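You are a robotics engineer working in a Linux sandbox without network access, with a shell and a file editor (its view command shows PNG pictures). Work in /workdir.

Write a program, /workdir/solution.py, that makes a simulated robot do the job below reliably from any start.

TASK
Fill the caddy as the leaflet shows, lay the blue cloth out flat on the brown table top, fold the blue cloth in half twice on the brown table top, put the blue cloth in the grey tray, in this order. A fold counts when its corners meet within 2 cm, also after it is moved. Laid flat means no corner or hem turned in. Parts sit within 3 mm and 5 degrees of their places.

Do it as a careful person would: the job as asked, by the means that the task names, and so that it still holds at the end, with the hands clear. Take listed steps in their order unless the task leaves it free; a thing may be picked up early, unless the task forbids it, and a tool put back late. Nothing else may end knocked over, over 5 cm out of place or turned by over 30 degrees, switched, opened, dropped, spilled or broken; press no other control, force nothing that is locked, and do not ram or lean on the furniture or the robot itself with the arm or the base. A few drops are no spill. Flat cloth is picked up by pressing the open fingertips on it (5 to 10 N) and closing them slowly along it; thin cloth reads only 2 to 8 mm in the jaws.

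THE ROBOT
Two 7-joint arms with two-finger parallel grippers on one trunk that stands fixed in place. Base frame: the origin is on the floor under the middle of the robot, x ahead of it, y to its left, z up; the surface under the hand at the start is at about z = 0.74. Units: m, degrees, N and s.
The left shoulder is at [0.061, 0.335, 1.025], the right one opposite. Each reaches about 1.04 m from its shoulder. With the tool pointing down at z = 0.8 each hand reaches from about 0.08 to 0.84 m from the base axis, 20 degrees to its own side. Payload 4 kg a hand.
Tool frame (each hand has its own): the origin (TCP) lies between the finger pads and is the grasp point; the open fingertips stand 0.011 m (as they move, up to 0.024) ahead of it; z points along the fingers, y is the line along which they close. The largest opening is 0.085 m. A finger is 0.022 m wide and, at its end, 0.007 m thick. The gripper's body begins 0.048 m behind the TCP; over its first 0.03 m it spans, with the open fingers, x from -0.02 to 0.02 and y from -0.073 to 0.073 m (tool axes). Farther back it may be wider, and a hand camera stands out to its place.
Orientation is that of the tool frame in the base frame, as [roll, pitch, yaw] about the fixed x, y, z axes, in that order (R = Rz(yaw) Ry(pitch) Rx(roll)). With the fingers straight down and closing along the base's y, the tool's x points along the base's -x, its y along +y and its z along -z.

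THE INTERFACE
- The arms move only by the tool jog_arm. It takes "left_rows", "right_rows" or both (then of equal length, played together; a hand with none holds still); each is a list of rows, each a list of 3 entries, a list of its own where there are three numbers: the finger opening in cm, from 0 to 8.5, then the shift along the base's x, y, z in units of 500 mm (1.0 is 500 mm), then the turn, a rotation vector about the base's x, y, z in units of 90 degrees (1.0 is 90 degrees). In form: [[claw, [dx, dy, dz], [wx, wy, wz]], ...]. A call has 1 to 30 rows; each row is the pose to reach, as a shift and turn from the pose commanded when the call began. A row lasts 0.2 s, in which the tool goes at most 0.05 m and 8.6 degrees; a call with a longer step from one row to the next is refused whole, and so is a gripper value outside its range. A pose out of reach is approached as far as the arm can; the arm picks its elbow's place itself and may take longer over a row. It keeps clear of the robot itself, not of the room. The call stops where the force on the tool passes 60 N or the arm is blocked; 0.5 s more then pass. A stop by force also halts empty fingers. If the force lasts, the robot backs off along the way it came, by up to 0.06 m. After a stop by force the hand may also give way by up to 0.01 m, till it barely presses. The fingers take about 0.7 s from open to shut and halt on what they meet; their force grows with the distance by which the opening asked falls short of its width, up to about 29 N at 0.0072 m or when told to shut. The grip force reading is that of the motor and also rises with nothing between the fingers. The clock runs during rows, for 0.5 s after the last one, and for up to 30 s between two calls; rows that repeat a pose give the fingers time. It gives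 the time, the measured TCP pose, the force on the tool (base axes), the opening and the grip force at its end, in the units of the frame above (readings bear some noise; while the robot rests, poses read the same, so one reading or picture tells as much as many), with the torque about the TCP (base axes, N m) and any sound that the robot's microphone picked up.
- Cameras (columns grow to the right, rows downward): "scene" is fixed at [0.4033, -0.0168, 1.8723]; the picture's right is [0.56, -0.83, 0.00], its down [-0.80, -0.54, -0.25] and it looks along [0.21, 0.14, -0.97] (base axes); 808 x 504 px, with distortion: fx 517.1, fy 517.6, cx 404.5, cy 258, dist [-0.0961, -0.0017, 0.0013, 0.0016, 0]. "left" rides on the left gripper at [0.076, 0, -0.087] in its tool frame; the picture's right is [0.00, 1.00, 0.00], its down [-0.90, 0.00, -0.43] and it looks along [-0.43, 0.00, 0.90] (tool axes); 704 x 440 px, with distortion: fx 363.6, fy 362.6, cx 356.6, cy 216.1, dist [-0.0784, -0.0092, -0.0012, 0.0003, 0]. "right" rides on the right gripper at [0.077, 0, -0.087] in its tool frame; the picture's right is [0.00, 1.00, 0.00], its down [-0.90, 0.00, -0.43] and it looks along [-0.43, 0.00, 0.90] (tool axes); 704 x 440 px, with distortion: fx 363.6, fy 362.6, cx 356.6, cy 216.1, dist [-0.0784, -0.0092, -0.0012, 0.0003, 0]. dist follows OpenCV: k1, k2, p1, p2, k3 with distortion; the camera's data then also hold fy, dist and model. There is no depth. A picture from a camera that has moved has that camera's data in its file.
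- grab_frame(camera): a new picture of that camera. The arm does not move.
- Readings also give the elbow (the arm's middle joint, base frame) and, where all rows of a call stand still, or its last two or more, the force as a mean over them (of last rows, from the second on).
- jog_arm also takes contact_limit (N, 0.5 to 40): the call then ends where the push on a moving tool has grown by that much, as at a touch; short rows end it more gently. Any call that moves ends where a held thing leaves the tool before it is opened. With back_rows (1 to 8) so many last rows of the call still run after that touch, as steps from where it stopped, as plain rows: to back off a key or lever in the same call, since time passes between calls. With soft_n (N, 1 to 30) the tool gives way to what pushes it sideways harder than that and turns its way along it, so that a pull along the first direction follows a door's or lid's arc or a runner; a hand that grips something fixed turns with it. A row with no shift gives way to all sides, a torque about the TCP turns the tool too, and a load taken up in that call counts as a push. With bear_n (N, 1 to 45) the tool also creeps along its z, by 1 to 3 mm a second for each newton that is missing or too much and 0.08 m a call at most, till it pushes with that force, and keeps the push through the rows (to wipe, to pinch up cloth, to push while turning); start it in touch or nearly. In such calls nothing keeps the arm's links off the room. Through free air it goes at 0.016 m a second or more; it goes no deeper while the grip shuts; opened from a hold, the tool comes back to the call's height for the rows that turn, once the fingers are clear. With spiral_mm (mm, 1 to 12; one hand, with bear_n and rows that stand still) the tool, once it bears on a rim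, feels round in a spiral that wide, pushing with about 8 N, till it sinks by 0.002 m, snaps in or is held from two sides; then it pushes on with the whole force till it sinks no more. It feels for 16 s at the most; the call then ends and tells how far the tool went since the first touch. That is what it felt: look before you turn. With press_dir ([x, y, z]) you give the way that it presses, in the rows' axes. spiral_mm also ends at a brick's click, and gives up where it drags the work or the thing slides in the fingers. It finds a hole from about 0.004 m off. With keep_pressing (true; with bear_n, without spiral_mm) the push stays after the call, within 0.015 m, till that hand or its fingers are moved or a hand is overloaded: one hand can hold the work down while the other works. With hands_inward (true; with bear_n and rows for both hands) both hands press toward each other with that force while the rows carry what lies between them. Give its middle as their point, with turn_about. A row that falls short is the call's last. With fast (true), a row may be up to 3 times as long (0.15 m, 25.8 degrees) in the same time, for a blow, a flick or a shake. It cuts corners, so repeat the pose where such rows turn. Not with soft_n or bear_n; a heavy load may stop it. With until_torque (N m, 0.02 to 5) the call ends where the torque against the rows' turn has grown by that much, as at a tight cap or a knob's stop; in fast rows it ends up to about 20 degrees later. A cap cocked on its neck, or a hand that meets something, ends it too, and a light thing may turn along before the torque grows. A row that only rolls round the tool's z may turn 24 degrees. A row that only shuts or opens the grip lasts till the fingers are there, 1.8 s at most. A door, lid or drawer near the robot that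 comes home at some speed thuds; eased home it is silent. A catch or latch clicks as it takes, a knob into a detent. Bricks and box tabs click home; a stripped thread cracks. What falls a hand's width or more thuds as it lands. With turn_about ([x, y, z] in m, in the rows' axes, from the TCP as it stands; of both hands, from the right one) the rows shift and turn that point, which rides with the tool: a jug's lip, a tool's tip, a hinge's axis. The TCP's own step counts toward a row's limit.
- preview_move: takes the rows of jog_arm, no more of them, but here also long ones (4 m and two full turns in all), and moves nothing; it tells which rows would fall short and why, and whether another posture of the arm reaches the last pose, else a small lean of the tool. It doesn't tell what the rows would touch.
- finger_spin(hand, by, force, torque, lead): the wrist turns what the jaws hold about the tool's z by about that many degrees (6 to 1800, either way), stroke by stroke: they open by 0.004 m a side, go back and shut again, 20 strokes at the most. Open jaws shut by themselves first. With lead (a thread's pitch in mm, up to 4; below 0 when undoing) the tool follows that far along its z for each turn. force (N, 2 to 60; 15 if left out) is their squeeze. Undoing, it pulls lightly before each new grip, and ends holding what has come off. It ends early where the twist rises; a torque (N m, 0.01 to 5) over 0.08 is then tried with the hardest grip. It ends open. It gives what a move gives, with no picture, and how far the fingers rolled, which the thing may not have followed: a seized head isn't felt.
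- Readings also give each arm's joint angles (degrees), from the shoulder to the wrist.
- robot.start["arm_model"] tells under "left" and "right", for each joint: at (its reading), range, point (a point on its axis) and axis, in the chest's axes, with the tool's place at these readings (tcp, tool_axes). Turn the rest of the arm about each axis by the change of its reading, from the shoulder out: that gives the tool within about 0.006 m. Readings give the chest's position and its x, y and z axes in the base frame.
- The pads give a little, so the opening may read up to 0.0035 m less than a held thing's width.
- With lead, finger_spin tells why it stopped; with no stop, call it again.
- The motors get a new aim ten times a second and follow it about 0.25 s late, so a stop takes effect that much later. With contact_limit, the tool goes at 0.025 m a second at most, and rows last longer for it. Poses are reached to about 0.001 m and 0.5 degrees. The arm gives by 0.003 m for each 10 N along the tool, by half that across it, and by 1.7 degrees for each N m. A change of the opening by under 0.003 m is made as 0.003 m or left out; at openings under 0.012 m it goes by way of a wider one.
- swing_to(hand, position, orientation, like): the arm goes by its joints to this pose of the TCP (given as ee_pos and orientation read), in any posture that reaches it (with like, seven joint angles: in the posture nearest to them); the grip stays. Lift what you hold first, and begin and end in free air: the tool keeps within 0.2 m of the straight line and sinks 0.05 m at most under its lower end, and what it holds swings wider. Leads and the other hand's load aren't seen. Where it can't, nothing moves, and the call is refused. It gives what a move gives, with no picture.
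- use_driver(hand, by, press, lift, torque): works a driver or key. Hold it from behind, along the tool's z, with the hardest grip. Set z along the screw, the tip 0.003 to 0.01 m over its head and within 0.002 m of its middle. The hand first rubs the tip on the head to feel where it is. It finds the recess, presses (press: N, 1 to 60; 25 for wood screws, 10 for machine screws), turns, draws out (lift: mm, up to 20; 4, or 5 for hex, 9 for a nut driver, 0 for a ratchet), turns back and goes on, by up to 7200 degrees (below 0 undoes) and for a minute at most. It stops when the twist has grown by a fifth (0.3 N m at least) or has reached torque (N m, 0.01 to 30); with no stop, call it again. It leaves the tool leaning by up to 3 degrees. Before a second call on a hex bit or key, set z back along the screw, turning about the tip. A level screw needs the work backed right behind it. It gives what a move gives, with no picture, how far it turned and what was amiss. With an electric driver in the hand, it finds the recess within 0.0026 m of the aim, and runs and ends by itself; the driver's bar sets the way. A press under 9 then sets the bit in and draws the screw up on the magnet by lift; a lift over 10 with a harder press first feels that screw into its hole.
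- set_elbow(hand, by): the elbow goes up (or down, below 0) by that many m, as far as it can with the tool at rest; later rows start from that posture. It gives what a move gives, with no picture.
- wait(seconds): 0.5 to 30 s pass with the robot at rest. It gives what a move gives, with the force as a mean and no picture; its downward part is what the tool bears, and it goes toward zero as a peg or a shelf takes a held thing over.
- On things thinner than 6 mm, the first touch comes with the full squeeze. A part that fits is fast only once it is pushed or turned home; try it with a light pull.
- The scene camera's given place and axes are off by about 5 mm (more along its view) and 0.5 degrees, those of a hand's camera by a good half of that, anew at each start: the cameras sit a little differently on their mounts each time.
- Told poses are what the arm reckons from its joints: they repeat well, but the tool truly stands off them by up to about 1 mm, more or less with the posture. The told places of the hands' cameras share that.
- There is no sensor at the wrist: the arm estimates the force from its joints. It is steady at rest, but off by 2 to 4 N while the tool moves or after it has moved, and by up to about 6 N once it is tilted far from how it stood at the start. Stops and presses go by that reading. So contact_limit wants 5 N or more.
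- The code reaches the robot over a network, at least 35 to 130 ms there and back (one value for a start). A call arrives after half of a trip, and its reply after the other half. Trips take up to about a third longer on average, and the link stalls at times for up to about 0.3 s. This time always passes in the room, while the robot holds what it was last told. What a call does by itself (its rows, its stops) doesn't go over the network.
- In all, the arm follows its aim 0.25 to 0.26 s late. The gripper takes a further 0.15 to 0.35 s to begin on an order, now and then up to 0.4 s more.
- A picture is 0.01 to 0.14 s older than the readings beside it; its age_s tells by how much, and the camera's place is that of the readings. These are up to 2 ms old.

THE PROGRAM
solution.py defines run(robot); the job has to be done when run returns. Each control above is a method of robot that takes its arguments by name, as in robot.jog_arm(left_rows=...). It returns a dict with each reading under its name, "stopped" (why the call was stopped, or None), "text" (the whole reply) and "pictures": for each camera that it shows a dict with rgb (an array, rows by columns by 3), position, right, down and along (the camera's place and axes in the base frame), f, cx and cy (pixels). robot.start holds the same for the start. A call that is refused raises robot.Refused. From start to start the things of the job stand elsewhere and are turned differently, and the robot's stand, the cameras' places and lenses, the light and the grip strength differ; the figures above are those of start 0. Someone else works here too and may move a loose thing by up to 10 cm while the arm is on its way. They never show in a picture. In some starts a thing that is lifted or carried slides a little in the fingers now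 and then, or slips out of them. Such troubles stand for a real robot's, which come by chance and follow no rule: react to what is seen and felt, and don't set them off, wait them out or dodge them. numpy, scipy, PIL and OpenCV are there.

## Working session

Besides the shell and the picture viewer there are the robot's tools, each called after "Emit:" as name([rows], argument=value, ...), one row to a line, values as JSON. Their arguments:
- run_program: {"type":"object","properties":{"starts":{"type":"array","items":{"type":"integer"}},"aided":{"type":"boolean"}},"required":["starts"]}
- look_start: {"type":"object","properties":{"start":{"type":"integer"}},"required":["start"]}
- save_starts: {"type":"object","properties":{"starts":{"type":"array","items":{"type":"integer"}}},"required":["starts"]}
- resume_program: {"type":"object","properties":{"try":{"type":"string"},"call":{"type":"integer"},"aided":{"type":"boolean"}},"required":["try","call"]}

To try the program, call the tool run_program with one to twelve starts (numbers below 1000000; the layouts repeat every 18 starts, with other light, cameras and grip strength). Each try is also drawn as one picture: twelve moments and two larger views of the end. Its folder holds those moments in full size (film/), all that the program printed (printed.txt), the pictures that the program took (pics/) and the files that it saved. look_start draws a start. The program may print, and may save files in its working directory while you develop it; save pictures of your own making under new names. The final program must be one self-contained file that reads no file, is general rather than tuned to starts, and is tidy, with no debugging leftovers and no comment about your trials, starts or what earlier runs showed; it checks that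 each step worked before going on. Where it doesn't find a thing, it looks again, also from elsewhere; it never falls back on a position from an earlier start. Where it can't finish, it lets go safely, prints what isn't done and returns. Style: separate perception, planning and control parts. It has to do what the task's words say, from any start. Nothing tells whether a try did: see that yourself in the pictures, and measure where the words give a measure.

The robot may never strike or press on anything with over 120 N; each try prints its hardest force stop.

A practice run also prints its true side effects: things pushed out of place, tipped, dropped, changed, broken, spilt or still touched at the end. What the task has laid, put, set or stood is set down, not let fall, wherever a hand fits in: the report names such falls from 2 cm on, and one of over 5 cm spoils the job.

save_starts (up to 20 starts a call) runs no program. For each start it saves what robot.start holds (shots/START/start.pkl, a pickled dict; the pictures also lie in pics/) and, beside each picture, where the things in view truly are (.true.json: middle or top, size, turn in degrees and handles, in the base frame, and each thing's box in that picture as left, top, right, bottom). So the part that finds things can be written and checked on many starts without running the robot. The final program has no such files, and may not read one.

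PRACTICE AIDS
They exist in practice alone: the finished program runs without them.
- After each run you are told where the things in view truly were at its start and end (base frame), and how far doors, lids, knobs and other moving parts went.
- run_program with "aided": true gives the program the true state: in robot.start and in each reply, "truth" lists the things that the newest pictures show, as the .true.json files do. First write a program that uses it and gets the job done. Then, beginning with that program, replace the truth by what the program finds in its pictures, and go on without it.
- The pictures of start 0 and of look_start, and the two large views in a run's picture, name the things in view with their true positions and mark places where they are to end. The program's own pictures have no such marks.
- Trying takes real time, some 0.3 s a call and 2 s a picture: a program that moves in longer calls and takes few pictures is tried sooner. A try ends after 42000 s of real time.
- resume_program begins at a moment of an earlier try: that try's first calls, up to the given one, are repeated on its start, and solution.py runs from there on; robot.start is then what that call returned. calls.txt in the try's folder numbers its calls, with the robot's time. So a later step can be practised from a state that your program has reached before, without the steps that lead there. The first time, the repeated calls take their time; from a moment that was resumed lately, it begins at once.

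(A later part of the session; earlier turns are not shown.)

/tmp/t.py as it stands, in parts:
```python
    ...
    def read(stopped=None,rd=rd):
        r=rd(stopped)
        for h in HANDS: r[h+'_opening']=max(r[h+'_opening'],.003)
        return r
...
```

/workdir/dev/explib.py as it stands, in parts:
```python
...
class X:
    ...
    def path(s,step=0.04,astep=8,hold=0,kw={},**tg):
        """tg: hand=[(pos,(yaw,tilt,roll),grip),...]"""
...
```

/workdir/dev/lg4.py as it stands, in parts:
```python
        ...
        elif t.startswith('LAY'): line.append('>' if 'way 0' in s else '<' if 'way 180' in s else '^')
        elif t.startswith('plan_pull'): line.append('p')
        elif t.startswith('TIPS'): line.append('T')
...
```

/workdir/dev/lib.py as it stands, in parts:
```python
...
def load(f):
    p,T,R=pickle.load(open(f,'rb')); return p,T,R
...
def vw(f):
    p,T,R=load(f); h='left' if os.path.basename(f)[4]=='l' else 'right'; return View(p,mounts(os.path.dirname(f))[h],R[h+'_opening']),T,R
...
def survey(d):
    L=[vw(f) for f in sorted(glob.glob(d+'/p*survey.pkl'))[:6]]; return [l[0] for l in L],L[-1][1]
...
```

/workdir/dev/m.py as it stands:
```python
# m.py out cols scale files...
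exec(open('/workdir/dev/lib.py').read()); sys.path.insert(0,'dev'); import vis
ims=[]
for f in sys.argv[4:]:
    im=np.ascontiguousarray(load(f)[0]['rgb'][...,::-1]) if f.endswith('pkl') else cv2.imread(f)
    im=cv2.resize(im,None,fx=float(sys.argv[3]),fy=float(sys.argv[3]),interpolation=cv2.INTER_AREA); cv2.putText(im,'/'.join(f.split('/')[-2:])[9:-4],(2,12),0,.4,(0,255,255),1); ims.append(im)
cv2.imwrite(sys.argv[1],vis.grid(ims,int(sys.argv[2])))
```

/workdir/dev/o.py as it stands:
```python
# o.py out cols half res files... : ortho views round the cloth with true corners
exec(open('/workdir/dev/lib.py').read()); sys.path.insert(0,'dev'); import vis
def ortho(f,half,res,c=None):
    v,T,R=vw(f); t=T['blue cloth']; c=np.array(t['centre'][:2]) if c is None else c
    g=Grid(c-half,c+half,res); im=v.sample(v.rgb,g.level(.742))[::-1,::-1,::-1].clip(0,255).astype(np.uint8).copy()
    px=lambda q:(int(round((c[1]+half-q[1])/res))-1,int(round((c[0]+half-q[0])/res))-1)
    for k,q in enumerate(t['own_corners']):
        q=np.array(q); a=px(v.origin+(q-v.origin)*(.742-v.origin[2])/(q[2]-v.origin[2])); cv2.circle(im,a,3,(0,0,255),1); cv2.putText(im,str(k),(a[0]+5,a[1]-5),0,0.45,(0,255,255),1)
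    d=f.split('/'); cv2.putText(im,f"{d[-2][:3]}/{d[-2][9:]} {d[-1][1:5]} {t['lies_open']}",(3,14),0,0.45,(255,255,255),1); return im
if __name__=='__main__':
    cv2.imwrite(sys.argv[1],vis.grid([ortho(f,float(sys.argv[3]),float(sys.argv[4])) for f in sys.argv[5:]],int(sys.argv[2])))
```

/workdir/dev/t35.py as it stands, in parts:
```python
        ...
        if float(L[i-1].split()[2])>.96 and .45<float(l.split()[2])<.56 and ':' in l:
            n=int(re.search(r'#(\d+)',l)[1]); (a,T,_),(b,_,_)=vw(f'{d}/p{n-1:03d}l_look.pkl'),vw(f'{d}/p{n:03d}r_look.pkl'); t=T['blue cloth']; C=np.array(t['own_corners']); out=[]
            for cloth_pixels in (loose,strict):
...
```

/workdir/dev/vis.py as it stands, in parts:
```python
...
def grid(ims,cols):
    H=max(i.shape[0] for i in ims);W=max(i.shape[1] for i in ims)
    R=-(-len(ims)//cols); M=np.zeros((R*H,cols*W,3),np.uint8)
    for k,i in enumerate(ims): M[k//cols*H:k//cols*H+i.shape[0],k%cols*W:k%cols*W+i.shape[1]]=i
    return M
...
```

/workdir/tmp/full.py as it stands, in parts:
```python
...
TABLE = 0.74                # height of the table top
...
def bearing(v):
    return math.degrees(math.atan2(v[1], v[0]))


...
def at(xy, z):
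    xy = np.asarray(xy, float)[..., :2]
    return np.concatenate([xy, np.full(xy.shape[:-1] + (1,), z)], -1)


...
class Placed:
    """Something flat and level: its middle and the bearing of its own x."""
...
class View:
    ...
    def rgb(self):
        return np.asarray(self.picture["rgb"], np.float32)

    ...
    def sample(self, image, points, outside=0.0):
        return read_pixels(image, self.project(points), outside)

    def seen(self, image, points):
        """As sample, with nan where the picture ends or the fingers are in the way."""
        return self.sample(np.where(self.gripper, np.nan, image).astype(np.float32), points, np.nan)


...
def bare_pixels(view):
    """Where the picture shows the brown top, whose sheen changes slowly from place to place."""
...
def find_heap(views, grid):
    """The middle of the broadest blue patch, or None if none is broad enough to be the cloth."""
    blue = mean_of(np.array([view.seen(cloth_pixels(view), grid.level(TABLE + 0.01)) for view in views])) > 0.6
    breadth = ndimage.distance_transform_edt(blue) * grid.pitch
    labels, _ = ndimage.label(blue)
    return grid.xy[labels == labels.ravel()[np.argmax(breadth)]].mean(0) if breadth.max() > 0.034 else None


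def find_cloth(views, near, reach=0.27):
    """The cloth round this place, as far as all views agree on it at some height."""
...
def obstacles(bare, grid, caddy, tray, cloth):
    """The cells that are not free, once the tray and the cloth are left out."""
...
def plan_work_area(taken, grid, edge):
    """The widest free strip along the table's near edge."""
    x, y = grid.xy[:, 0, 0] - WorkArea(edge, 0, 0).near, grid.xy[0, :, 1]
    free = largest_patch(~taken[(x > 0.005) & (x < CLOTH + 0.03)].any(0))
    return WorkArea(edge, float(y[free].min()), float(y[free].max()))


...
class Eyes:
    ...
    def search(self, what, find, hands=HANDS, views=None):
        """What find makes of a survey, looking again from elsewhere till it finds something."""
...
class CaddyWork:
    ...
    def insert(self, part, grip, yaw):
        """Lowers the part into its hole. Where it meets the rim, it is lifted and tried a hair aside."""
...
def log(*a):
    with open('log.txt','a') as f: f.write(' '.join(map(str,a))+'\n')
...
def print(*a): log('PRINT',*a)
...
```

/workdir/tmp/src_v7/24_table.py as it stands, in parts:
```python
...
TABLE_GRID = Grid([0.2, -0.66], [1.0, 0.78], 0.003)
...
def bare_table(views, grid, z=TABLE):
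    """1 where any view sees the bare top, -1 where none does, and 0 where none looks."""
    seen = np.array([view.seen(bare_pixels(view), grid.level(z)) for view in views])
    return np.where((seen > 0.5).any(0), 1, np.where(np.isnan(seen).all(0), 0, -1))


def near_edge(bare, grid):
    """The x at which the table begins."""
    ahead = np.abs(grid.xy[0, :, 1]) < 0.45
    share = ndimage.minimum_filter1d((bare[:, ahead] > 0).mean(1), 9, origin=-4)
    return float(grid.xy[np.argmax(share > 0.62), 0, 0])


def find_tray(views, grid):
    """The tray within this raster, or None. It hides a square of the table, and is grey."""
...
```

```bash
cd /workdir; grep -n -B5 -A3 "fell short" runs/057_start113/log.txt | cut -c1-220; grep -n -B3 -A2 "blocked; the" runs/057_start108/log.txt runs/057_start109/log.txt | cut -c1-240 | grep -v PRINT; sed -n 150,160p runs/057_start113/calls.txt | cut -c1-250; grep -A4 ^FOLD1 runs/057_start1{09,10,13}/log.txt | cut -c1-200 | grep take; grep -A6 ^FOLD1 runs/057_start1{09,10,13}/log.txt | cut -c1-200 | grep " lay"
```

```text
14-  take #164  l:c0[-52,-15,16]o2.4y-213 r:c3[23,-3,34]o2.0y-184 13:79
15-  stretch #168 0.213 
16-  LAY way 0 n 6
17-  lay #170  l:c0[-44,-11,33]o2.8y-315 r:c3[-11,25,18]o2.0y-225 
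18-LOOK sh 0.60  #179 t289 rt1426 [[648,-123,1],[447,-119,1],[368,-257,13],[592,-385,1]] 0.58
19:PRINT cloth: the left arm fell short; looking again
20-LOOK sh 0.59  #190 t317 rt1489 [[648,-123,1],[447,-119,1],[368,-257,13],[592,-385,1]] 0.58
21-  take #194  l:c0[22,-1,24]o2.0y-174 r:c3[-9,22,33]o2.8y-187 
22-  stretch #198 0.218 
runs/057_start108/log.txt-17-  take #228  l:c0[22,-10,35]o2.1y-86 r:c3[15,21,24]o0.0y-87 
runs/057_start108/log.txt-18-LOOK sh 0.82 L[266,211,287,287] d[340,398] g[(6,104),(10,83),(-2,105),(-2,78)] sw[6,7,10,19] D400,286 S[173,270,291,262] #237 t325 rt1500 [[374,123,1],[416,-45,1],[663,-153,1],[636,137,5]] 0.8
runs/057_start108/log.txt-19-  take #242  l:c0[3,10,35]o2.3y-361 r:c1[26,-11,36]o2.7y-179 
runs/057_start108/log.txt:20:  STOP 246 stopped in row 1 (right hand): the arm was blocked; the commanded pose is now the measured one
runs/057_start108/log.txt-22-LOOK sh 0.40  #254 t360 rt1747 [[593,93,2],[623,-60,1],[463,-139,17],[481,91,1]] 0.4
runs/057_start108/log.txt-23-  take #258  l:c3[-14,-6,32]o2.1y-221 r:c1[-25,-29,33]o2.3y-244 
--
runs/057_start109/log.txt-171-  lay #807  l:c2[-9,16,27]o2.0y-180 r:c1[-5,7,27]o2.0y-180 
runs/057_start109/log.txt-172-LOOK sh 0.82 L[288,227,293,207] d[374,350] g[(2,101),(6,97),(1,89),(9,98)] sw[24,3,17,2] D348,324 S[279,192,260,212] #815 t1319 rt7824 [[332,-176,2],[610,-156,1],[608,36,1],[348,35,1]] 0.81
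runs/057_start109/log.txt-173-  take #820  l:c3[-29,1,36]o2.3y-355 r:c0[-13,10,35]o2.0y-180 
runs/057_start109/log.txt:174:  STOP 824 stopped in row 1 (right hand): the arm was blocked; the commanded pose is now the measured one
runs/057_start109/log.txt-176-LOOK sh 0.47 L[185,153,229,159] d[244,272] g[(19,110),(10,88),(3,110),(20,88)] sw[9,3,29,28]  #832 t1349 rt8022 [[547,-162,2],[441,-148,7],[483,25,1],[588,27,8]] 0.47
runs/057_start109/log.txt-177-  take #836  l:c3[-38,8,1]o3.3y-187 r:c1[-22,0,12]o1.7y-142 
150 235.7 s jog_arm
151 240.2 s jog_arm
152 240.4 s grab_frame
153 240.5 s grab_frame
154 241.3 s jog_arm
155 243.1 s jog_arm
156 244.5 s jog_arm
157 248.2 s jog_arm
158 252.1 s jog_arm
159 252.2 s grab_frame
160 252.3 s grab_frame
runs/057_start109/log.txt-  take #187  l:[-127,-129,131,129]o2.0 r:[129,131,-129,-127]o2.0 
runs/057_start110/log.txt-  take #195  l:[-130,131,129,-127]o2.0 r:[130,-131,-128,127]o2.0 
runs/057_start113/log.txt-  take #688  l:[132,104,-125,-129]o2.0 r:[-130,-104,125,131]o2.0 
runs/057_start109/log.txt-  lay #192  l:[128,131,133,132]o2.0 r:[-129,-130,-132,-133]o2.0 03:8 12:7
runs/057_start110/log.txt-  lay #200  l:[130,135,130,101]o2.0 r:[-129,-134,-129,-100]o2.0 01:9 23:29
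runs/057_start113/log.txt-  lay #693  l:[135,108,123,129]o2.0 r:[-135,-108,-123,-129]o2.0 03:7 12:16
```

View /workdir/runs/057_start113/film.png

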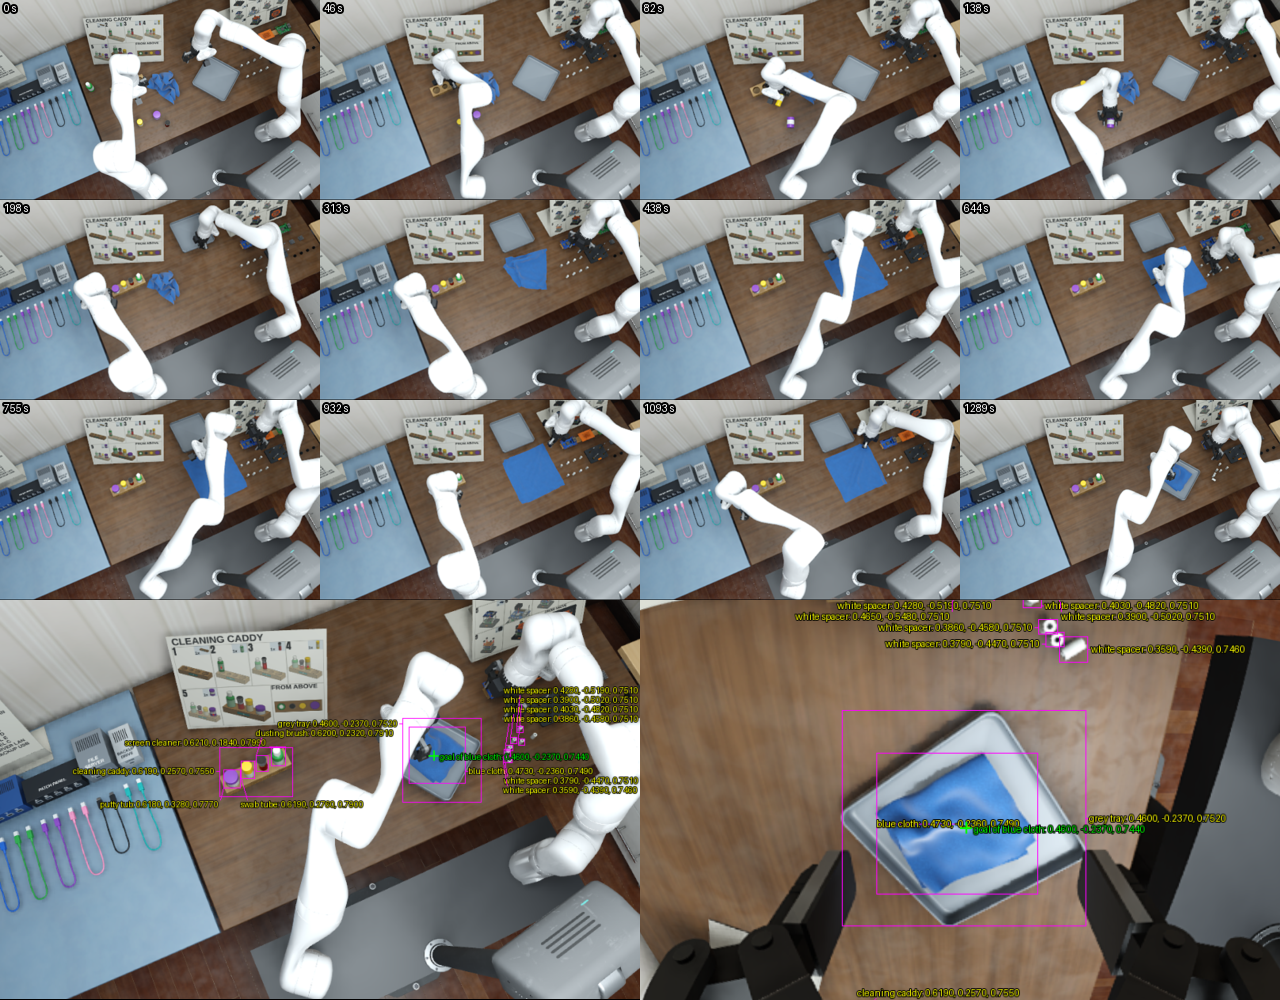

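```bash
cd /workdir; grep -h "plan_work\|plan_fold" runs/057_start1*/log.txt; ls runs/057_start113 | grep survey | tr '\n' ' '; cat > dev/t48.py <<'E'
exec(open('/workdir/dev/lib.py').read()); sys.path.insert(0,'dev'); import vis
def second_survey(d):
    first_look=int(os.path.basename(sorted(glob.glob(d+'/p*l_look.pkl'))[0])[1:4])
    fs=[f for f in sorted(glob.glob(d+'/p*survey.pkl')) if int(os.path.basename(f)[1:4])<first_look]
    i=[k for k,f in enumerate(fs) if os.path.basename(f)[4]=='r']
    fs=fs[i[3]-1:i[3]+5]; L=[vw(f) for f in fs]; return [l[0] for l in L],L[-1][1],fs
if __name__=='__main__':
    views,T,fs=second_survey(sys.argv[1]); print(fs)
    tray=find_tray(views,TABLE_GRID); heap=find_heap(views,TABLE_GRID); cl=find_cloth(views,heap); bare=bare_table(views,TABLE_GRID); clear=np.minimum(bare,bare_table(views,TABLE_GRID,TABLE+.012))
    cd=[t for n,t in T.items() if 'caddy' in n][0]; caddy=Placed(np.array(cd['centre'][:2]),cd.get('yaw',cd.get('turn',0)))
    taken=obstacles(clear,TABLE_GRID,caddy,tray,cl); print(plan_work_area(taken,TABLE_GRID,near_edge(bare,TABLE_GRID)))
    im=np.where(taken[...,None],(0,0,200),np.where((clear<1)[...,None],(90,90,90),(200,200,200))).astype(np.uint8).copy()
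    cv2.polylines(im,[np.int32((cl.outline-TABLE_GRID.low)/TABLE_GRID.pitch)[:,::-1]],True,(255,0,0))
    ims=[cv2.resize(im[::-1,::-1],(704,440))]+[v.rgb[...,::-1].astype(np.uint8) for v in views[2:]]
    cv2.imwrite('tmp/a.png',cv2.resize(vis.grid(ims,3),None,fx=.66,fy=.66,interpolation=cv2.INTER_AREA))
E
python3 dev/t48.py runs/057_start113; sed -n 12,45p src/24_table.py
```

```text
   plan_work_area WorkArea(edge=0.34100000000000014, right=-0.34799999999999975, left=0.3900000000000009)
   plan_fold_place [0.538 0.   ]
   plan_work_area WorkArea(edge=0.24500000000000005, right=-0.34799999999999975, left=0.18600000000000072)
   plan_fold_place [0.505 0.   ]
   plan_work_area WorkArea(edge=0.2930000000000001, right=-0.4019999999999998, left=0.13500000000000068)
   plan_fold_place [ 0.505 -0.038]
   plan_work_area WorkArea(edge=0.34400000000000014, right=-0.44999999999999984, left=0.09600000000000064)
   plan_fold_place [ 0.541 -0.077]
   plan_work_area WorkArea(edge=0.34100000000000014, right=-0.4019999999999998, left=0.24000000000000077)
   plan_fold_place [0.538 0.   ]
   plan_work_area WorkArea(edge=0.24500000000000005, right=-0.3989999999999998, left=-0.0689999999999995)
   plan_fold_place [ 0.505 -0.242]
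p003l_survey.pkl p004r_survey.pkl p006l_survey.pkl p007r_survey.pkl p009l_survey.pkl p010r_survey.pkl p043l_survey.pkl p045l_survey.pkl p047l_survey.pkl p084l_survey.pkl p086l_survey.pkl p088l_survey.pkl p111l_survey.pkl p112r_survey.pkl p114l_survey.pkl p115r_survey.pkl p117l_survey.pkl p118r_survey.pkl ['runs/057_start113/p111l_survey.pkl', 'runs/057_start113/p112r_survey.pkl', 'runs/057_start113/p114l_survey.pkl', 'runs/057_start113/p115r_survey.pkl', 'runs/057_start113/p117l_survey.pkl', 'runs/057_start113/p118r_survey.pkl']
WorkArea(edge=0.24500000000000005, right=-0.3989999999999998, left=-0.0689999999999995)

    bare = brownish(view.tones, [0.4, 0.09, 0.13])
    for _ in range(3):
        weight = cv2.blur(np.float32(bare), (61, 61))[..., None]
        sheen = cv2.blur(view.tones * bare[..., None], (61, 61)) / (weight + 0.02) * [0.5, 1, 1]
        bare = brownish(view.tones - sheen, [0.4, 0.075, 0.11]) & brownish(view.tones, [0.52, 0.165, 0.24])
    return bare


def bare_table(views, grid, z=TABLE):
    """1 where any view sees the bare top, -1 where none does, and 0 where none looks."""
    seen = np.array([view.seen(bare_pixels(view), grid.level(z)) for view in views])
    return np.where((seen > 0.5).any(0), 1, np.where(np.isnan(seen).all(0), 0, -1))


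def near_edge(bare, grid):
    """The x at which the table begins."""
    ahead = np.abs(grid.xy[0, :, 1]) < 0.45
    share = ndimage.minimum_filter1d((bare[:, ahead] > 0).mean(1), 9, origin=-4)
    return float(grid.xy[np.argmax(share > 0.62), 0, 0])


def find_tray(views, grid):
    """The tray within this raster, or None. It hides a square of the table, and is grey."""
    def pattern(x, y):
        outside = np.maximum(np.abs(x), np.abs(y)) - TRAY / 2
        return np.where(outside < 0, outside > -0.025, np.where(outside < 0.02, -1, 0))

    grey = mean_of(np.array([view.seen((np.abs(view.tones[..., 1] + view.tones[..., 2] + 0.5) < 0.4), grid.level(TRAY_FLOOR))
                             for view in views]))
    evidence = -bare_table(views, grid, TRAY_RIM - 0.002)
    evidence = np.where(evidence > 0, ndimage.maximum_filter(grey, 9) > 0.5, evidence)
    score, xy, yaw = best_match(grid, evidence, pattern, 0.18, range(-45, 45, 2))
    return Placed(xy, yaw) if score > 0.66 else None
```

View /workdir/tmp/a.png

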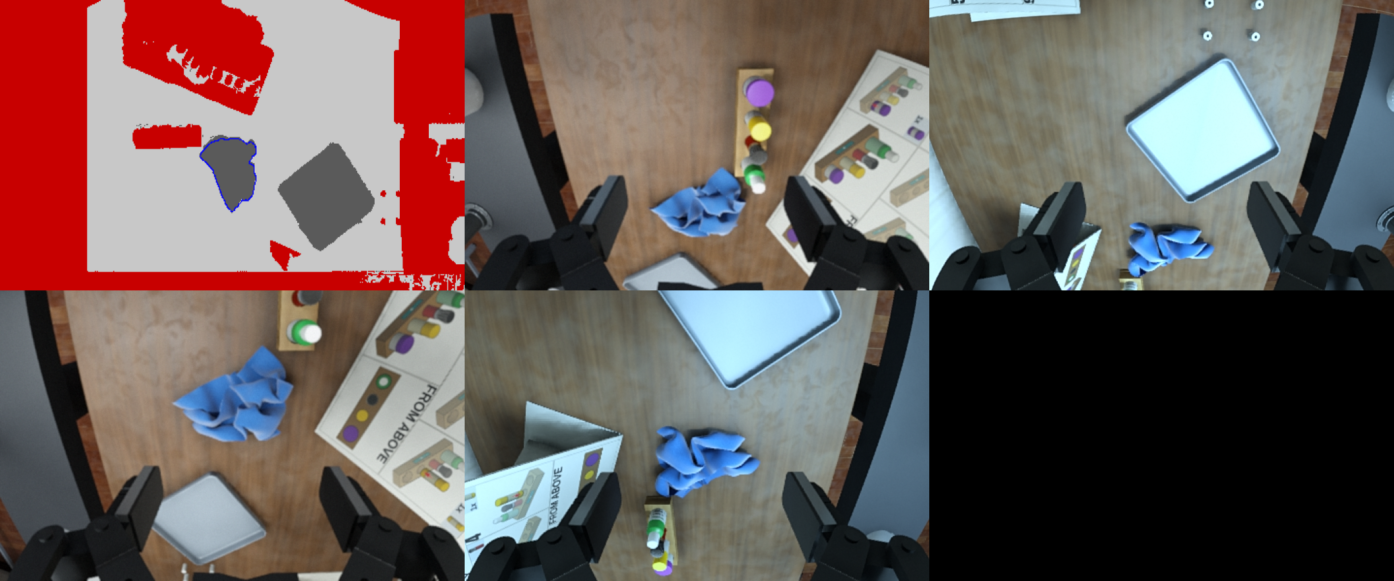

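```bash
cd /workdir; cat > tmp/t.py <<'E'
exec(open('dev/t48.py').read().split("if __name__")[0])
views,T,fs=second_survey('runs/057_start113')
for xy in ([.33,-.09],[.3,-.11],[.29,-.13],[.32,-.14]):
    p=at(np.array([[xy]]),TABLE); print(xy,[(k,v.seen(bare_pixels(v),p)[0,0],v.sample(v.tones,p)[0,0].round(2)) for k,v in enumerate(views) if not np.isnan(v.seen(bare_pixels(v),p)[0,0])])
E
python3 tmp/t.py; R=runs/057_start; python3 dev/o.py tmp/a.png 6 .13 .0012 $(for s in 108 109 110 111 112 113; do ls $R$s/p*r_undo.pkl | head -1; done) ${R}108/p636r_look.pkl ${R}109/p226r_look.pkl ${R}110/p234r_look.pkl ${R}111/p295r_look.pkl ${R}112/p292r_look.pkl ${R}113/p727r_look.pkl ${R}108/p661r_look.pkl ${R}109/p239r_look.pkl ${R}110/p247r_look.pkl ${R}111/p308r_look.pkl ${R}112/p305r_look.pkl ${R}113/p740r_look.pkl
```

```text
[0.33, -0.09] [(1, np.float32(0.0), array([ 0.35, -0.16, -0.13], dtype=float32)), (2, np.float32(1.0), array([0.04, 0.03, 0.02], dtype=float32)), (5, np.float32(0.0), array([ 0.43, -0.11, -0.15], dtype=float32))]
[0.3, -0.11] [(5, np.float32(0.0), array([ 0.45, -0.09, -0.12], dtype=float32))]
[0.29, -0.13] [(5, np.float32(0.37109375), array([ 0.47, -0.13, -0.18], dtype=float32))]
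[0.32, -0.14] [(2, np.float32(1.0), array([-0.09,  0.09,  0.15], dtype=float32)), (5, np.float32(0.0), array([ 0.51, -0.13, -0.18], dtype=float32))]
```

View /workdir/tmp/a.png

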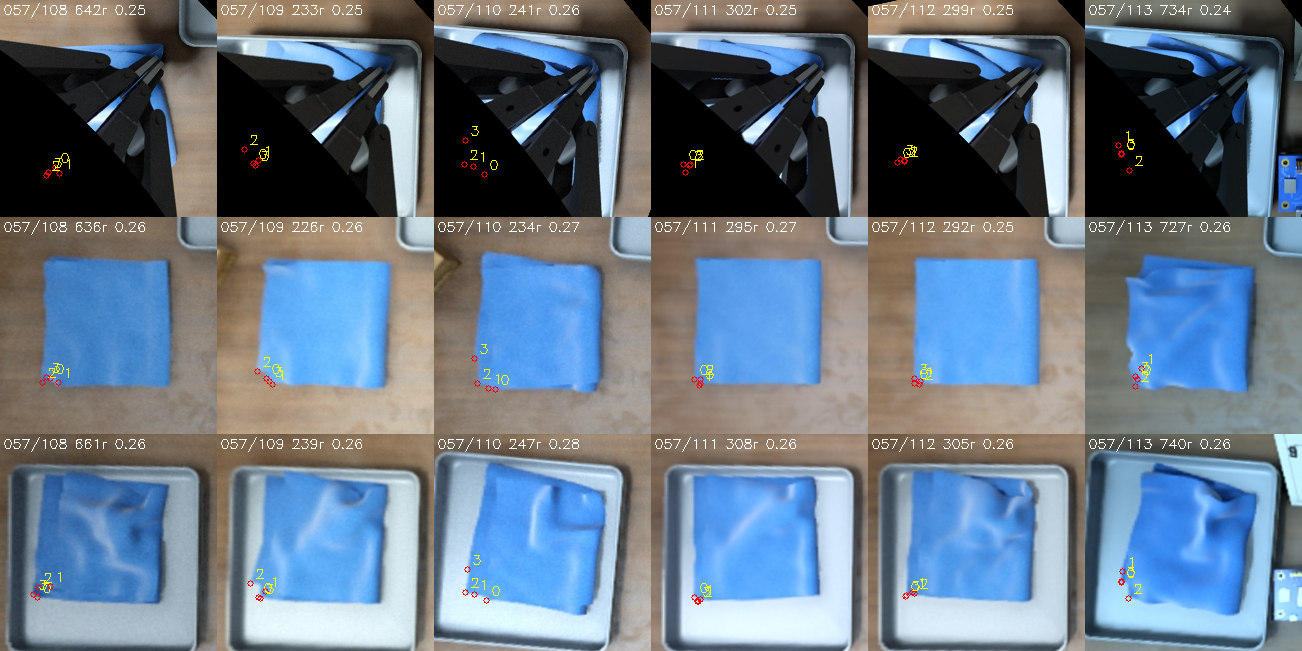

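```bash
cd /workdir; cat > tmp/t.py <<'E'
exec(open('dev/lib.py').read())
for s in range(108,114):
    d=f'runs/057_start{s}'
    for f in sorted(glob.glob(d+'/p*r_undo.pkl'))[:2]:
        p,T,R=load(f); n=int(os.path.basename(f)[1:4]); g=[x for x in sorted(glob.glob(d+'/p*r_look.pkl')) if int(os.path.basename(x)[1:4])>n][0]; T2=load(g)[1]
        b=[x for x in sorted(glob.glob(d+'/p*r_look.pkl')) if int(os.path.basename(x)[1:4])<n][-1]; T0=load(b)[1]
        t=np.array(T2['grey tray']['centre'][:2]); r=lambda q:((np.array(q)[...,:2]-t)*1e3).round().astype(int).tolist()
        print(s,n,'tray',t.round(3),'moved',r(T0['grey tray']['centre']),'tcp',r(R['right_ee_pos']),'corners',r(np.mean(T['blue cloth']['own_corners'],0)),'->',r(np.mean(T2['blue cloth']['own_corners'],0)),'centre',r(T['blue cloth']['centre']),r(T2['blue cloth']['centre']),'before',r(np.mean(T0['blue cloth']['own_corners'],0)),T2['grey tray'].get('yaw',T2['grey tray'].get('turn')))
E
python3 tmp/t.py; grep -n "def best_match" -A22 src/20_view.py
```

```text
108 642 tray [ 0.67 -0.12] moved [0, 0] tcp [-132, 142] corners [-260, 263] -> [-262, 261] centre [-186, 200] [-183, 206] before [-259, 270] -91.0
108 655 tray [ 0.67 -0.12] moved [0, 0] tcp [64, -61] corners [-29, 82] -> [-36, 82] centre [22, 2] [23, 8] before [-262, 261] -91.0
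109 233 tray [ 0.64 -0.12] moved [0, 0] tcp [63, -62] corners [-33, 83] -> [-34, 83] centre [23, 5] [26, 8] before [-255, 272] -92.0
109 245 tray [ 0.64 -0.13] moved [-5, 11] tcp [74, -42] corners [-54, 77] -> [-44, 84] centre [14, 9] [21, 12] before [-39, 94] -89.0
110 241 tray [ 0.63 -0.16] moved [0, 0] tcp [58, -69] corners [-44, 65] -> [-44, 66] centre [15, -12] [13, -13] before [-243, 272] -95.0
111 302 tray [ 0.68 -0.19] moved [0, 0] tcp [62, -64] corners [-46, 81] -> [-45, 80] centre [16, 6] [24, 11] before [-266, 266] -91.0
111 315 tray [ 0.67 -0.21] moved [7, 13] tcp [68, -52] corners [-44, 85] -> [-42, 84] centre [27, 18] [30, 18] before [-38, 93] -90.0
112 299 tray [ 0.67 -0.12] moved [0, 0] tcp [60, -61] corners [-37, 85] -> [-41, 83] centre [20, 5] [22, 7] before [-264, 266] -90.0
112 312 tray [ 0.67 -0.12] moved [0, 0] tcp [60, -61] corners [-36, 77] -> [-39, 78] centre [20, -4] [18, -3] before [-41, 83] -90.0
113 734 tray [ 0.63 -0.37] moved [0, 0] tcp [57, -64] corners [-38, 73] -> [-38, 74] centre [15, -5] [11, -7] before [-245, 272] -94.0
179:def best_match(grid, evidence, pattern, reach, yaws):
180-    """The score, place and yaw at which a pattern fits a raster of values from -1 to 1 best.
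181-    pattern(x, y) is 1 where they should be high, -1 where low and 0 elsewhere."""
182-    steps = np.arange(-round(reach / grid.pitch), round(reach / grid.pitch) + 1) * grid.pitch
183-    around = np.stack(np.meshgrid(steps, steps, indexing="ij"), -1)
184-    best = (-math.inf, None, None)
185-    for yaw in yaws:
186-        kernel = pattern(around @ direction(yaw), around @ direction(yaw + 90))
187-        kernel = np.where(kernel > 0, 0.5 / np.sum(kernel > 0), kernel * 0.5 / np.sum(kernel < 0))
188-        score = cv2.filter2D(np.float32(evidence), -1, np.float32(kernel), borderType=cv2.BORDER_CONSTANT)
189-        cell = np.unravel_index(np.argmax(score), score.shape)
190-        best = max(best, (float(score[cell]), grid.xy[cell], float(yaw)), key=lambda option: option[0])
191-    return best
192-
193-
194-def pad_edges(opening):
195-    """The straight pieces of a wide open hand's outline as its camera sees them: for each finger,
196-    (one end, other end, the way off the pad) in the tool frame. The pads' corners are rounded."""
197-    edges = []
198-    for side in (-1, 1):
199-        y, inward = side * opening / 2, [0, -side, 0]
200-        edges += [([-0.006, y, 0.0108], [0.005, y, 0.0108], inward),
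201-                  ([-0.0114, y, -0.019], [-0.0114, y, 0.004], inward),
```

```bash
cd /workdir; R=runs/057_start; ls ${R}110 | grep -E "p(19|20|21)[0-9]" | tr '\n' ' '; python3 dev/m.py tmp/a.png 3 .66 ${R}110/p196l_snap.pkl ${R}110/p201l_snap.pkl ${R}110/p202r_snap.pkl ${R}110/p189l_look.pkl ${R}110/p211l_look.pkl ${R}109/p203l_look.pkl ${R}113/p689l_snap.pkl ${R}113/p690r_snap.pkl ${R}113/p682l_look.pkl; grep -h "SW0\|SW14" runs/052_start10?/log.txt; grep "LOOK.*#190" ${R}110/log.txt
```

```text
p190r_look.pkl p196l_snap.pkl p197r_snap.pkl p201l_snap.pkl p202r_snap.pkl p211l_look.pkl p212r_look.pkl p216r_look.pkl p219r_look.pkl   SW0 [[-131,14,4],[-132,-282,1],[-130,-284,1],[-135,11,6]]
  SW14 [[-130,16,4],[-120,19,4],[-113,27,4],[-131,15,5]] 01:10 02:20 03:2 12:11 13:12 23:22 o2.1
  SW0 [[-131,16,1],[-124,-2,16],[-132,-281,2],[-128,-281,1]]
  SW14 [[-118,33,1],[-114,29,13],[-101,44,8],[-115,27,13]] 01:13 02:21 03:14 12:20 13:2 23:23 o1.9
  SW0 [[-134,14,1],[-133,-271,11],[-115,-294,1],[-133,2,1]]
  SW14 [[-121,22,1],[-103,23,1],[-79,45,5],[-124,8,1]] 01:18 02:48 03:14 12:33 13:26 23:58 o2.0
  SW0 [[-133,-282,3],[-134,11,2],[-132,12,1],[-130,-281,3]]
  SW14 [[-114,28,4],[-130,16,2],[-130,15,1],[-119,18,3]] 01:20 02:21 03:11 12:1 13:11 23:12 o2.0
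  SW0 [[-134,-283,3],[-131,-280,1],[-131,16,1],[-134,12,3]]
  SW14 [[-115,31,3],[-121,21,9],[-124,23,1],[-125,22,2]] 01:13 02:12 03:13 12:9 13:8 23:2 o2.0
  SW0 [[-134,-284,3],[-131,-284,1],[-133,13,1],[-133,8,8]]
  SW14 [[-116,26,5],[-121,20,5],[-128,18,1],[-128,14,5]] 01:8 02:15 03:17 12:8 13:9 23:6 o2.0
LOOK sh 1.02 L[294,289,288,293] d[411,412] g[(2,89),(3,88),(6,92),(8,87)] sw[3,1,6,6] D417,414 S[294,296,294,292] #190 t288 rt1540 [[636,-256,1],[342,-251,2],[347,45,2],[641,36,5]] 0.99
```

View /workdir/tmp/a.png

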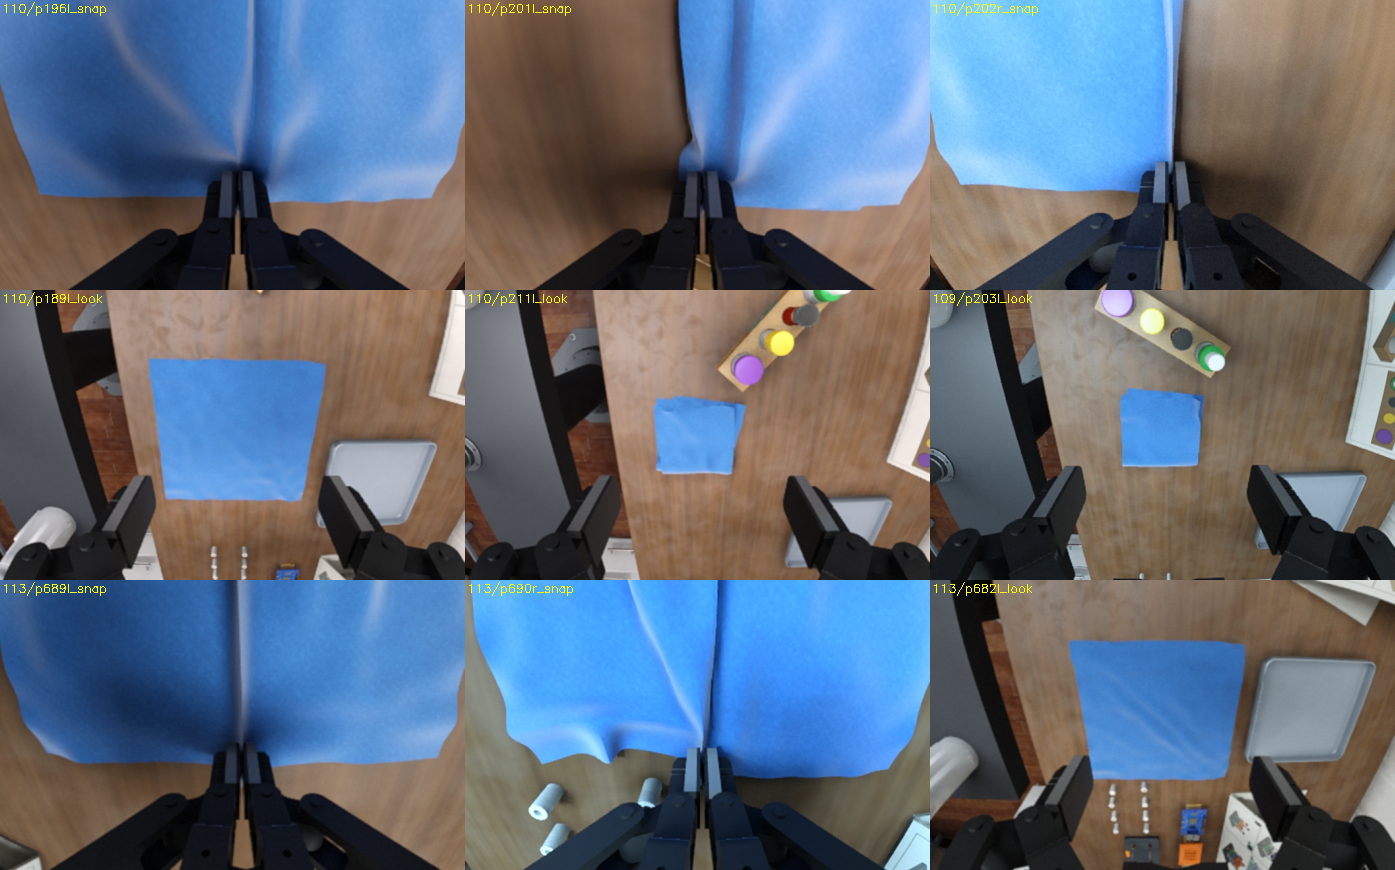

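```bash
cd /workdir; cat > dev/t49.py <<'E'
exec(open('/workdir/dev/lib.py').read())
for d in sys.argv[1:]:
    print('==',d); prev=None
    for l in open(d+'/log.txt'):
        if l.startswith('FOLD1'): print('FOLD'); 
        if l.startswith('LOOK'):
            sh=float(l.split()[2]); n=int(re.search(r'#(\d+)',l)[1])
            if sh<.86: last=f'#{n} {sh}'; 
            else:
                (va,T,_),(vb,T,_)=vw(f'{d}/p{n-1:03d}l_look.pkl'),vw(f'{d}/p{n:03d}r_look.pkl'); c=find_cloth([va,vb],T['blue cloth']['centre'][:2]); C=np.array(T['blue cloth']['own_corners']); s=[]
                for j in range(4):
                    k=max(c.corners,key=lambda k:-k.inward@(C[j,:2]-c.middle)); b=bearing(-k.inward)
                    s.append(f"c{j}{'F' if abs(b)<90 else 'N'}{'L' if b>0 else 'R'}:{(C[j,:2]-k.point)@k.inward*1e3:.0f},{C[j,2]*1e3-740:.0f}")
                last=f'#{n} {sh} '+' '.join(s)+(' ccw' if np.cross(C[1]-C[0],C[2]-C[1])[2]>0 else ' cw')
            if prev in('lay','take'): print('     ->',last)
            prev='look'
        m=re.match(r'  take #\d+  (.*)',l)
        if m and 'c' in m[1]:
            if 'last' in dir() and prev=='look' and pulled: print('     ..',last)
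            print('  ',re.sub(r' \d\d:\d+','',m[1]),end=' '); prev='take'; pulled=False
        if 'plan_pull' in l: pulled=True
        if 'plan_work' in l: pulled=False
        if l.startswith('  stretch'): print('w',l.split()[2],end=' ')
        if l.startswith('  LAY'): print({'0':'>','180':'<'}.get(l.split()[2],'^'),end=' ')
E
python3 dev/t49.py runs/057_start1{08,13,09,12}
```

```text
== runs/057_start108
   l:c3[27,4,22]o2.7y-69 r:c2[23,0,24]o2.1y-244 w 0.199 >      -> #205 0.62
   l:c0[-10,-10,35]o2.3y-187 r:c1[4,-5,34]o2.3y-172  w 0.163 <      -> #223 0.8
   l:c0[22,-10,35]o2.1y-86 r:c3[15,21,24]o0.0y-87       -> #237 0.82
   l:c0[3,10,35]o2.3y-361 r:c1[26,-11,36]o2.7y-179       -> #254 0.4
   l:c3[-14,-6,32]o2.1y-221 r:c1[-25,-29,33]o2.3y-244  w 0.318 <      -> #272 0.35
   l:c3[0,-15,34]o3.6y-108 r:c0[11,10,33]o2.1y-141  w 0.179 >      -> #290 0.75
   l:c0[11,-46,35]o0.0y-273 r:c1[2,18,34]o2.1y-285       -> #304 0.75
   l:c0[0,-19,34]o1.7y-273 r:c1[12,10,35]o2.3y-285  w 0.196 >      -> #323 0.97 c0FL:1,1 c1FR:23,1 c2NR:1,1 c3NL:19,13 cw
     .. #379 0.99 c0FL:-1,1 c1FR:28,1 c2NR:3,1 c3NL:9,6 cw
   l:c3[-43,-11,5]o1.7y-268 r:c2[-10,11,35]o2.1y-183  w 0.196 <      -> #398 1.0 c0FL:0,1 c1FR:10,1 c2NR:2,1 c3NL:17,14 cw
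     .. #456 1.01 c0FL:1,1 c1FR:14,1 c2NR:1,1 c3NL:30,10 cw
   l:c0[15,-9,33]o2.1y-174 r:c1[4,27,34]o2.1y-172  w 0.191 >      -> #474 1.0 c0FL:4,1 c1FR:20,0 c2NR:3,1 c3NL:12,10 cw
     .. #530 0.98 c0FL:2,1 c1FR:27,1 c2NR:1,1 c3NL:12,5 cw
   l:c3[-7,-12,31]o2.1y-186 r:c2[-8,12,35]o2.1y-187  w 0.206 <      -> #548 0.99 c0FL:2,1 c1FR:6,1 c2NR:1,1 c3NL:8,6 cw
FOLD
> == runs/057_start113
   l:c0[34,-1,4]o2.8y-355 r:c2[12,0,20]o3.2y-209 w 0.260 <      -> #160 0.42
   l:c0[-52,-15,16]o2.4y-213 r:c3[23,-3,34]o2.0y-184 w 0.213 >      -> #179 0.6
   l:c0[22,-1,24]o2.0y-174 r:c3[-9,22,33]o2.8y-187  w 0.218 >      -> #208 0.88 c0FL:-2,1 c1NL:2,1 c2NR:-4,3 c3FR:35,1 ccw
   l:c1[11,11,34]o2.0y-361 r:c2[-11,11,33]o2.0y-170  w 0.208 <      -> #228 1.0 c0FL:5,1 c1NL:3,2 c2NR:-2,7 c3FR:17,1 ccw
     .. #274 1.01 c0FL:6,2 c1NL:3,3 c2NR:5,5 c3FR:19,1 ccw
   l:c0[9,-18,31]o0.0y-186 r:c3[1,-3,32]o2.0y-189       -> #286 1.0 c0FL:4,1 c1NL:2,2 c2NR:7,5 c3FR:21,1 ccw
     .. #356 1.02 c0FL:13,1 c1NL:2,3 c2NR:1,7 c3FR:32,1 ccw
   l:c1[10,-12,33]o2.0y-87 r:c0[11,13,33]o2.0y-93  w 0.207 >      -> #375 1.02 c0FR:6,1 c1FL:2,1 c2NL:7,5 c3NR:14,1 ccw
     .. #433 1.0 c0FR:15,1 c1FL:2,1 c2NL:7,7 c3NR:40,1 ccw
   l:c2[8,-13,30]o2.0y-88 r:c1[9,12,33]o2.0y-90  w 0.208 >      -> #452 1.02 c0NR:8,1 c1FR:4,1 c2FL:4,7 c3NL:6,1 ccw
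     .. #510 1.01 c0NR:17,1 c1FR:4,3 c2FL:14,7 c3NL:12,1 ccw
   l:c3[-14,11,33]o2.0y-262 r:c2[8,15,26]o2.0y-92  w 0.197 >      -> #530 0.99 c0NL:10,1 c1NR:1,2 c2FR:1,6 c3FL:24,1 ccw
     .. #602 1.03 c0NL:9,1 c1NR:2,2 c2FR:12,6 c3FL:21,1 ccw
   l:c0[13,9,33]o2.0y-365 r:c1[-12,11,35]o2.0y-181  w 0.207 <      -> #622 1.0 c0NL:-5,1 c1NR:1,1 c2FR:6,1 c3FL:9,1 ccw
FOLD
> == runs/057_start109
   l:c0[32,5,33]o2.0y-359 r:c2[-9,20,33]o2.0y-127 w 0.320 <      -> #110 0.48
   l:c0[-42,-3,21]o2.3y-226 r:c3[-33,12,7]o2.0y-132 w 0.199 >      -> #129 0.73
   l:c3[-9,-9,33]o2.3y-200 r:c2[-10,10,36]o2.0y-181  w 0.205 <      -> #147 0.97 c0FL:-4,4 c1FR:1,1 c2NR:1,1 c3NL:2,1 cw
FOLD
>      .. #282 0.27
   r:c0[13,0,13]o2.3y-51 ^      -> #299 0.24
w 0.157 <    l:c3[-4,-21,31]o2.0y-227 r:c2[-16,8,35]o2.3y-232 w 0.213 >      -> #359 0.92 c0NL:-2,6 c1NR:-4,1 c2FR:43,1 c3FL:41,1 ccw
   l:c0[14,2,33]o2.0y-356 r:c1[6,17,35]o2.0y-176  w 0.204 <      -> #379 0.95 c0NL:3,1 c1NR:21,1 c2FR:6,1 c3FL:61,2 ccw
   l:c2[14,-6,34]o2.0y-265 r:c1[-21,23,31]o2.0y-146  w 0.233 >      -> #399 0.95 c0NR:2,1 c1FR:39,1 c2FL:5,1 c3NL:7,1 ccw
   l:c3[1,19,35]o2.0y-349 r:c0[-12,8,35]o1.7y-165  w 0.223 <      -> #419 0.96 c0NR:-4,3 c1FR:5,2 c2FL:3,1 c3NL:30,1 ccw
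   l:c2[11,-12,31]o2.0y-174 r:c1[12,12,32]o2.0y-178  w 0.207 >      -> #437 0.99 c0NR:2,4 c1FR:-0,2 c2FL:-0,1 c3NL:8,8 ccw
     .. #509 1.0 c0NR:-1,1 c1FR:3,2 c2FL:0,1 c3NL:14,3 ccw
   l:c1[10,-41,34]o0.3y-269 r:c0[12,15,31]o2.0y-268       -> #523 0.96 c0NR:4,1 c1FR:-2,2 c2FL:3,1 c3NL:13,5 ccw
     .. #607 1.0 c0NR:-1,2 c1FR:1,3 c2FL:1,1 c3NL:24,5 ccw
   l:c1[10,-41,34]o0.0y-269 r:c0[12,11,35]o2.0y-268       -> #621 0.98 c0NR:1,1 c1FR:0,2 c2FL:0,1 c3NL:20,7 ccw
     .. #707 1.01 c0NR:-3,3 c1FR:1,3 c2FL:2,1 c3NL:23,9 ccw
   l:c3[-15,21,29]o2.0y-364 r:c0[-12,10,36]o2.0y-178  w 0.206 <      -> #727 0.97 c0NR:-2,1 c1FR:5,1 c2FL:19,1 c3NL:14,4 ccw
     .. #797 0.99 c0NR:-2,2 c1FR:13,1 c2FL:27,1 c3NL:14,3 ccw
   l:c2[-2,0,32]o2.0y-173 r:c1[8,12,31]o2.0y-184  w 0.191 >      -> #815 0.82
   l:c3[-29,1,36]o2.3y-355 r:c0[-13,10,35]o2.0y-180       -> #832 0.47
   l:c3[-38,8,1]o3.3y-187 r:c1[-22,0,12]o1.7y-142  w 0.264 >      -> #851 0.41
   l:c2[14,11,26]o2.0y-320 r:c1[-10,10,34]o2.0y-127 w 0.195 < == runs/057_start112
   l:c0[17,13,34]o2.4y-355 r:c2[1,34,26]o2.4y-105 w 0.287 <      -> #128 0.36
   l:c3[11,-13,31]o2.4y-222 r:c2[3,14,25]o2.9y-222  w 0.164 >      -> #146 0.89 c0NL:5,1 c1NR:4,1 c2FR:4,7 c3FL:-1,1 ccw
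   l:c0[10,12,34]o2.4y-352 r:c1[-10,11,34]o1.9y-164  w 0.206 <      -> #166 0.98 c0NL:0,1 c1NR:1,1 c2FR:5,1 c3FL:-0,1 ccw
     .. #210 0.99 c0NL:2,3 c1NR:1,1 c2FR:8,1 c3FL:2,1 ccw
   l:c3[8,-14,30]o1.9y-183 r:c2[8,13,31]o1.9y-190  w 0.206 >      -> #228 1.0 c0NL:1,1 c1NR:2,1 c2FR:3,1 c3FL:2,1 ccw
FOLD
> 
```

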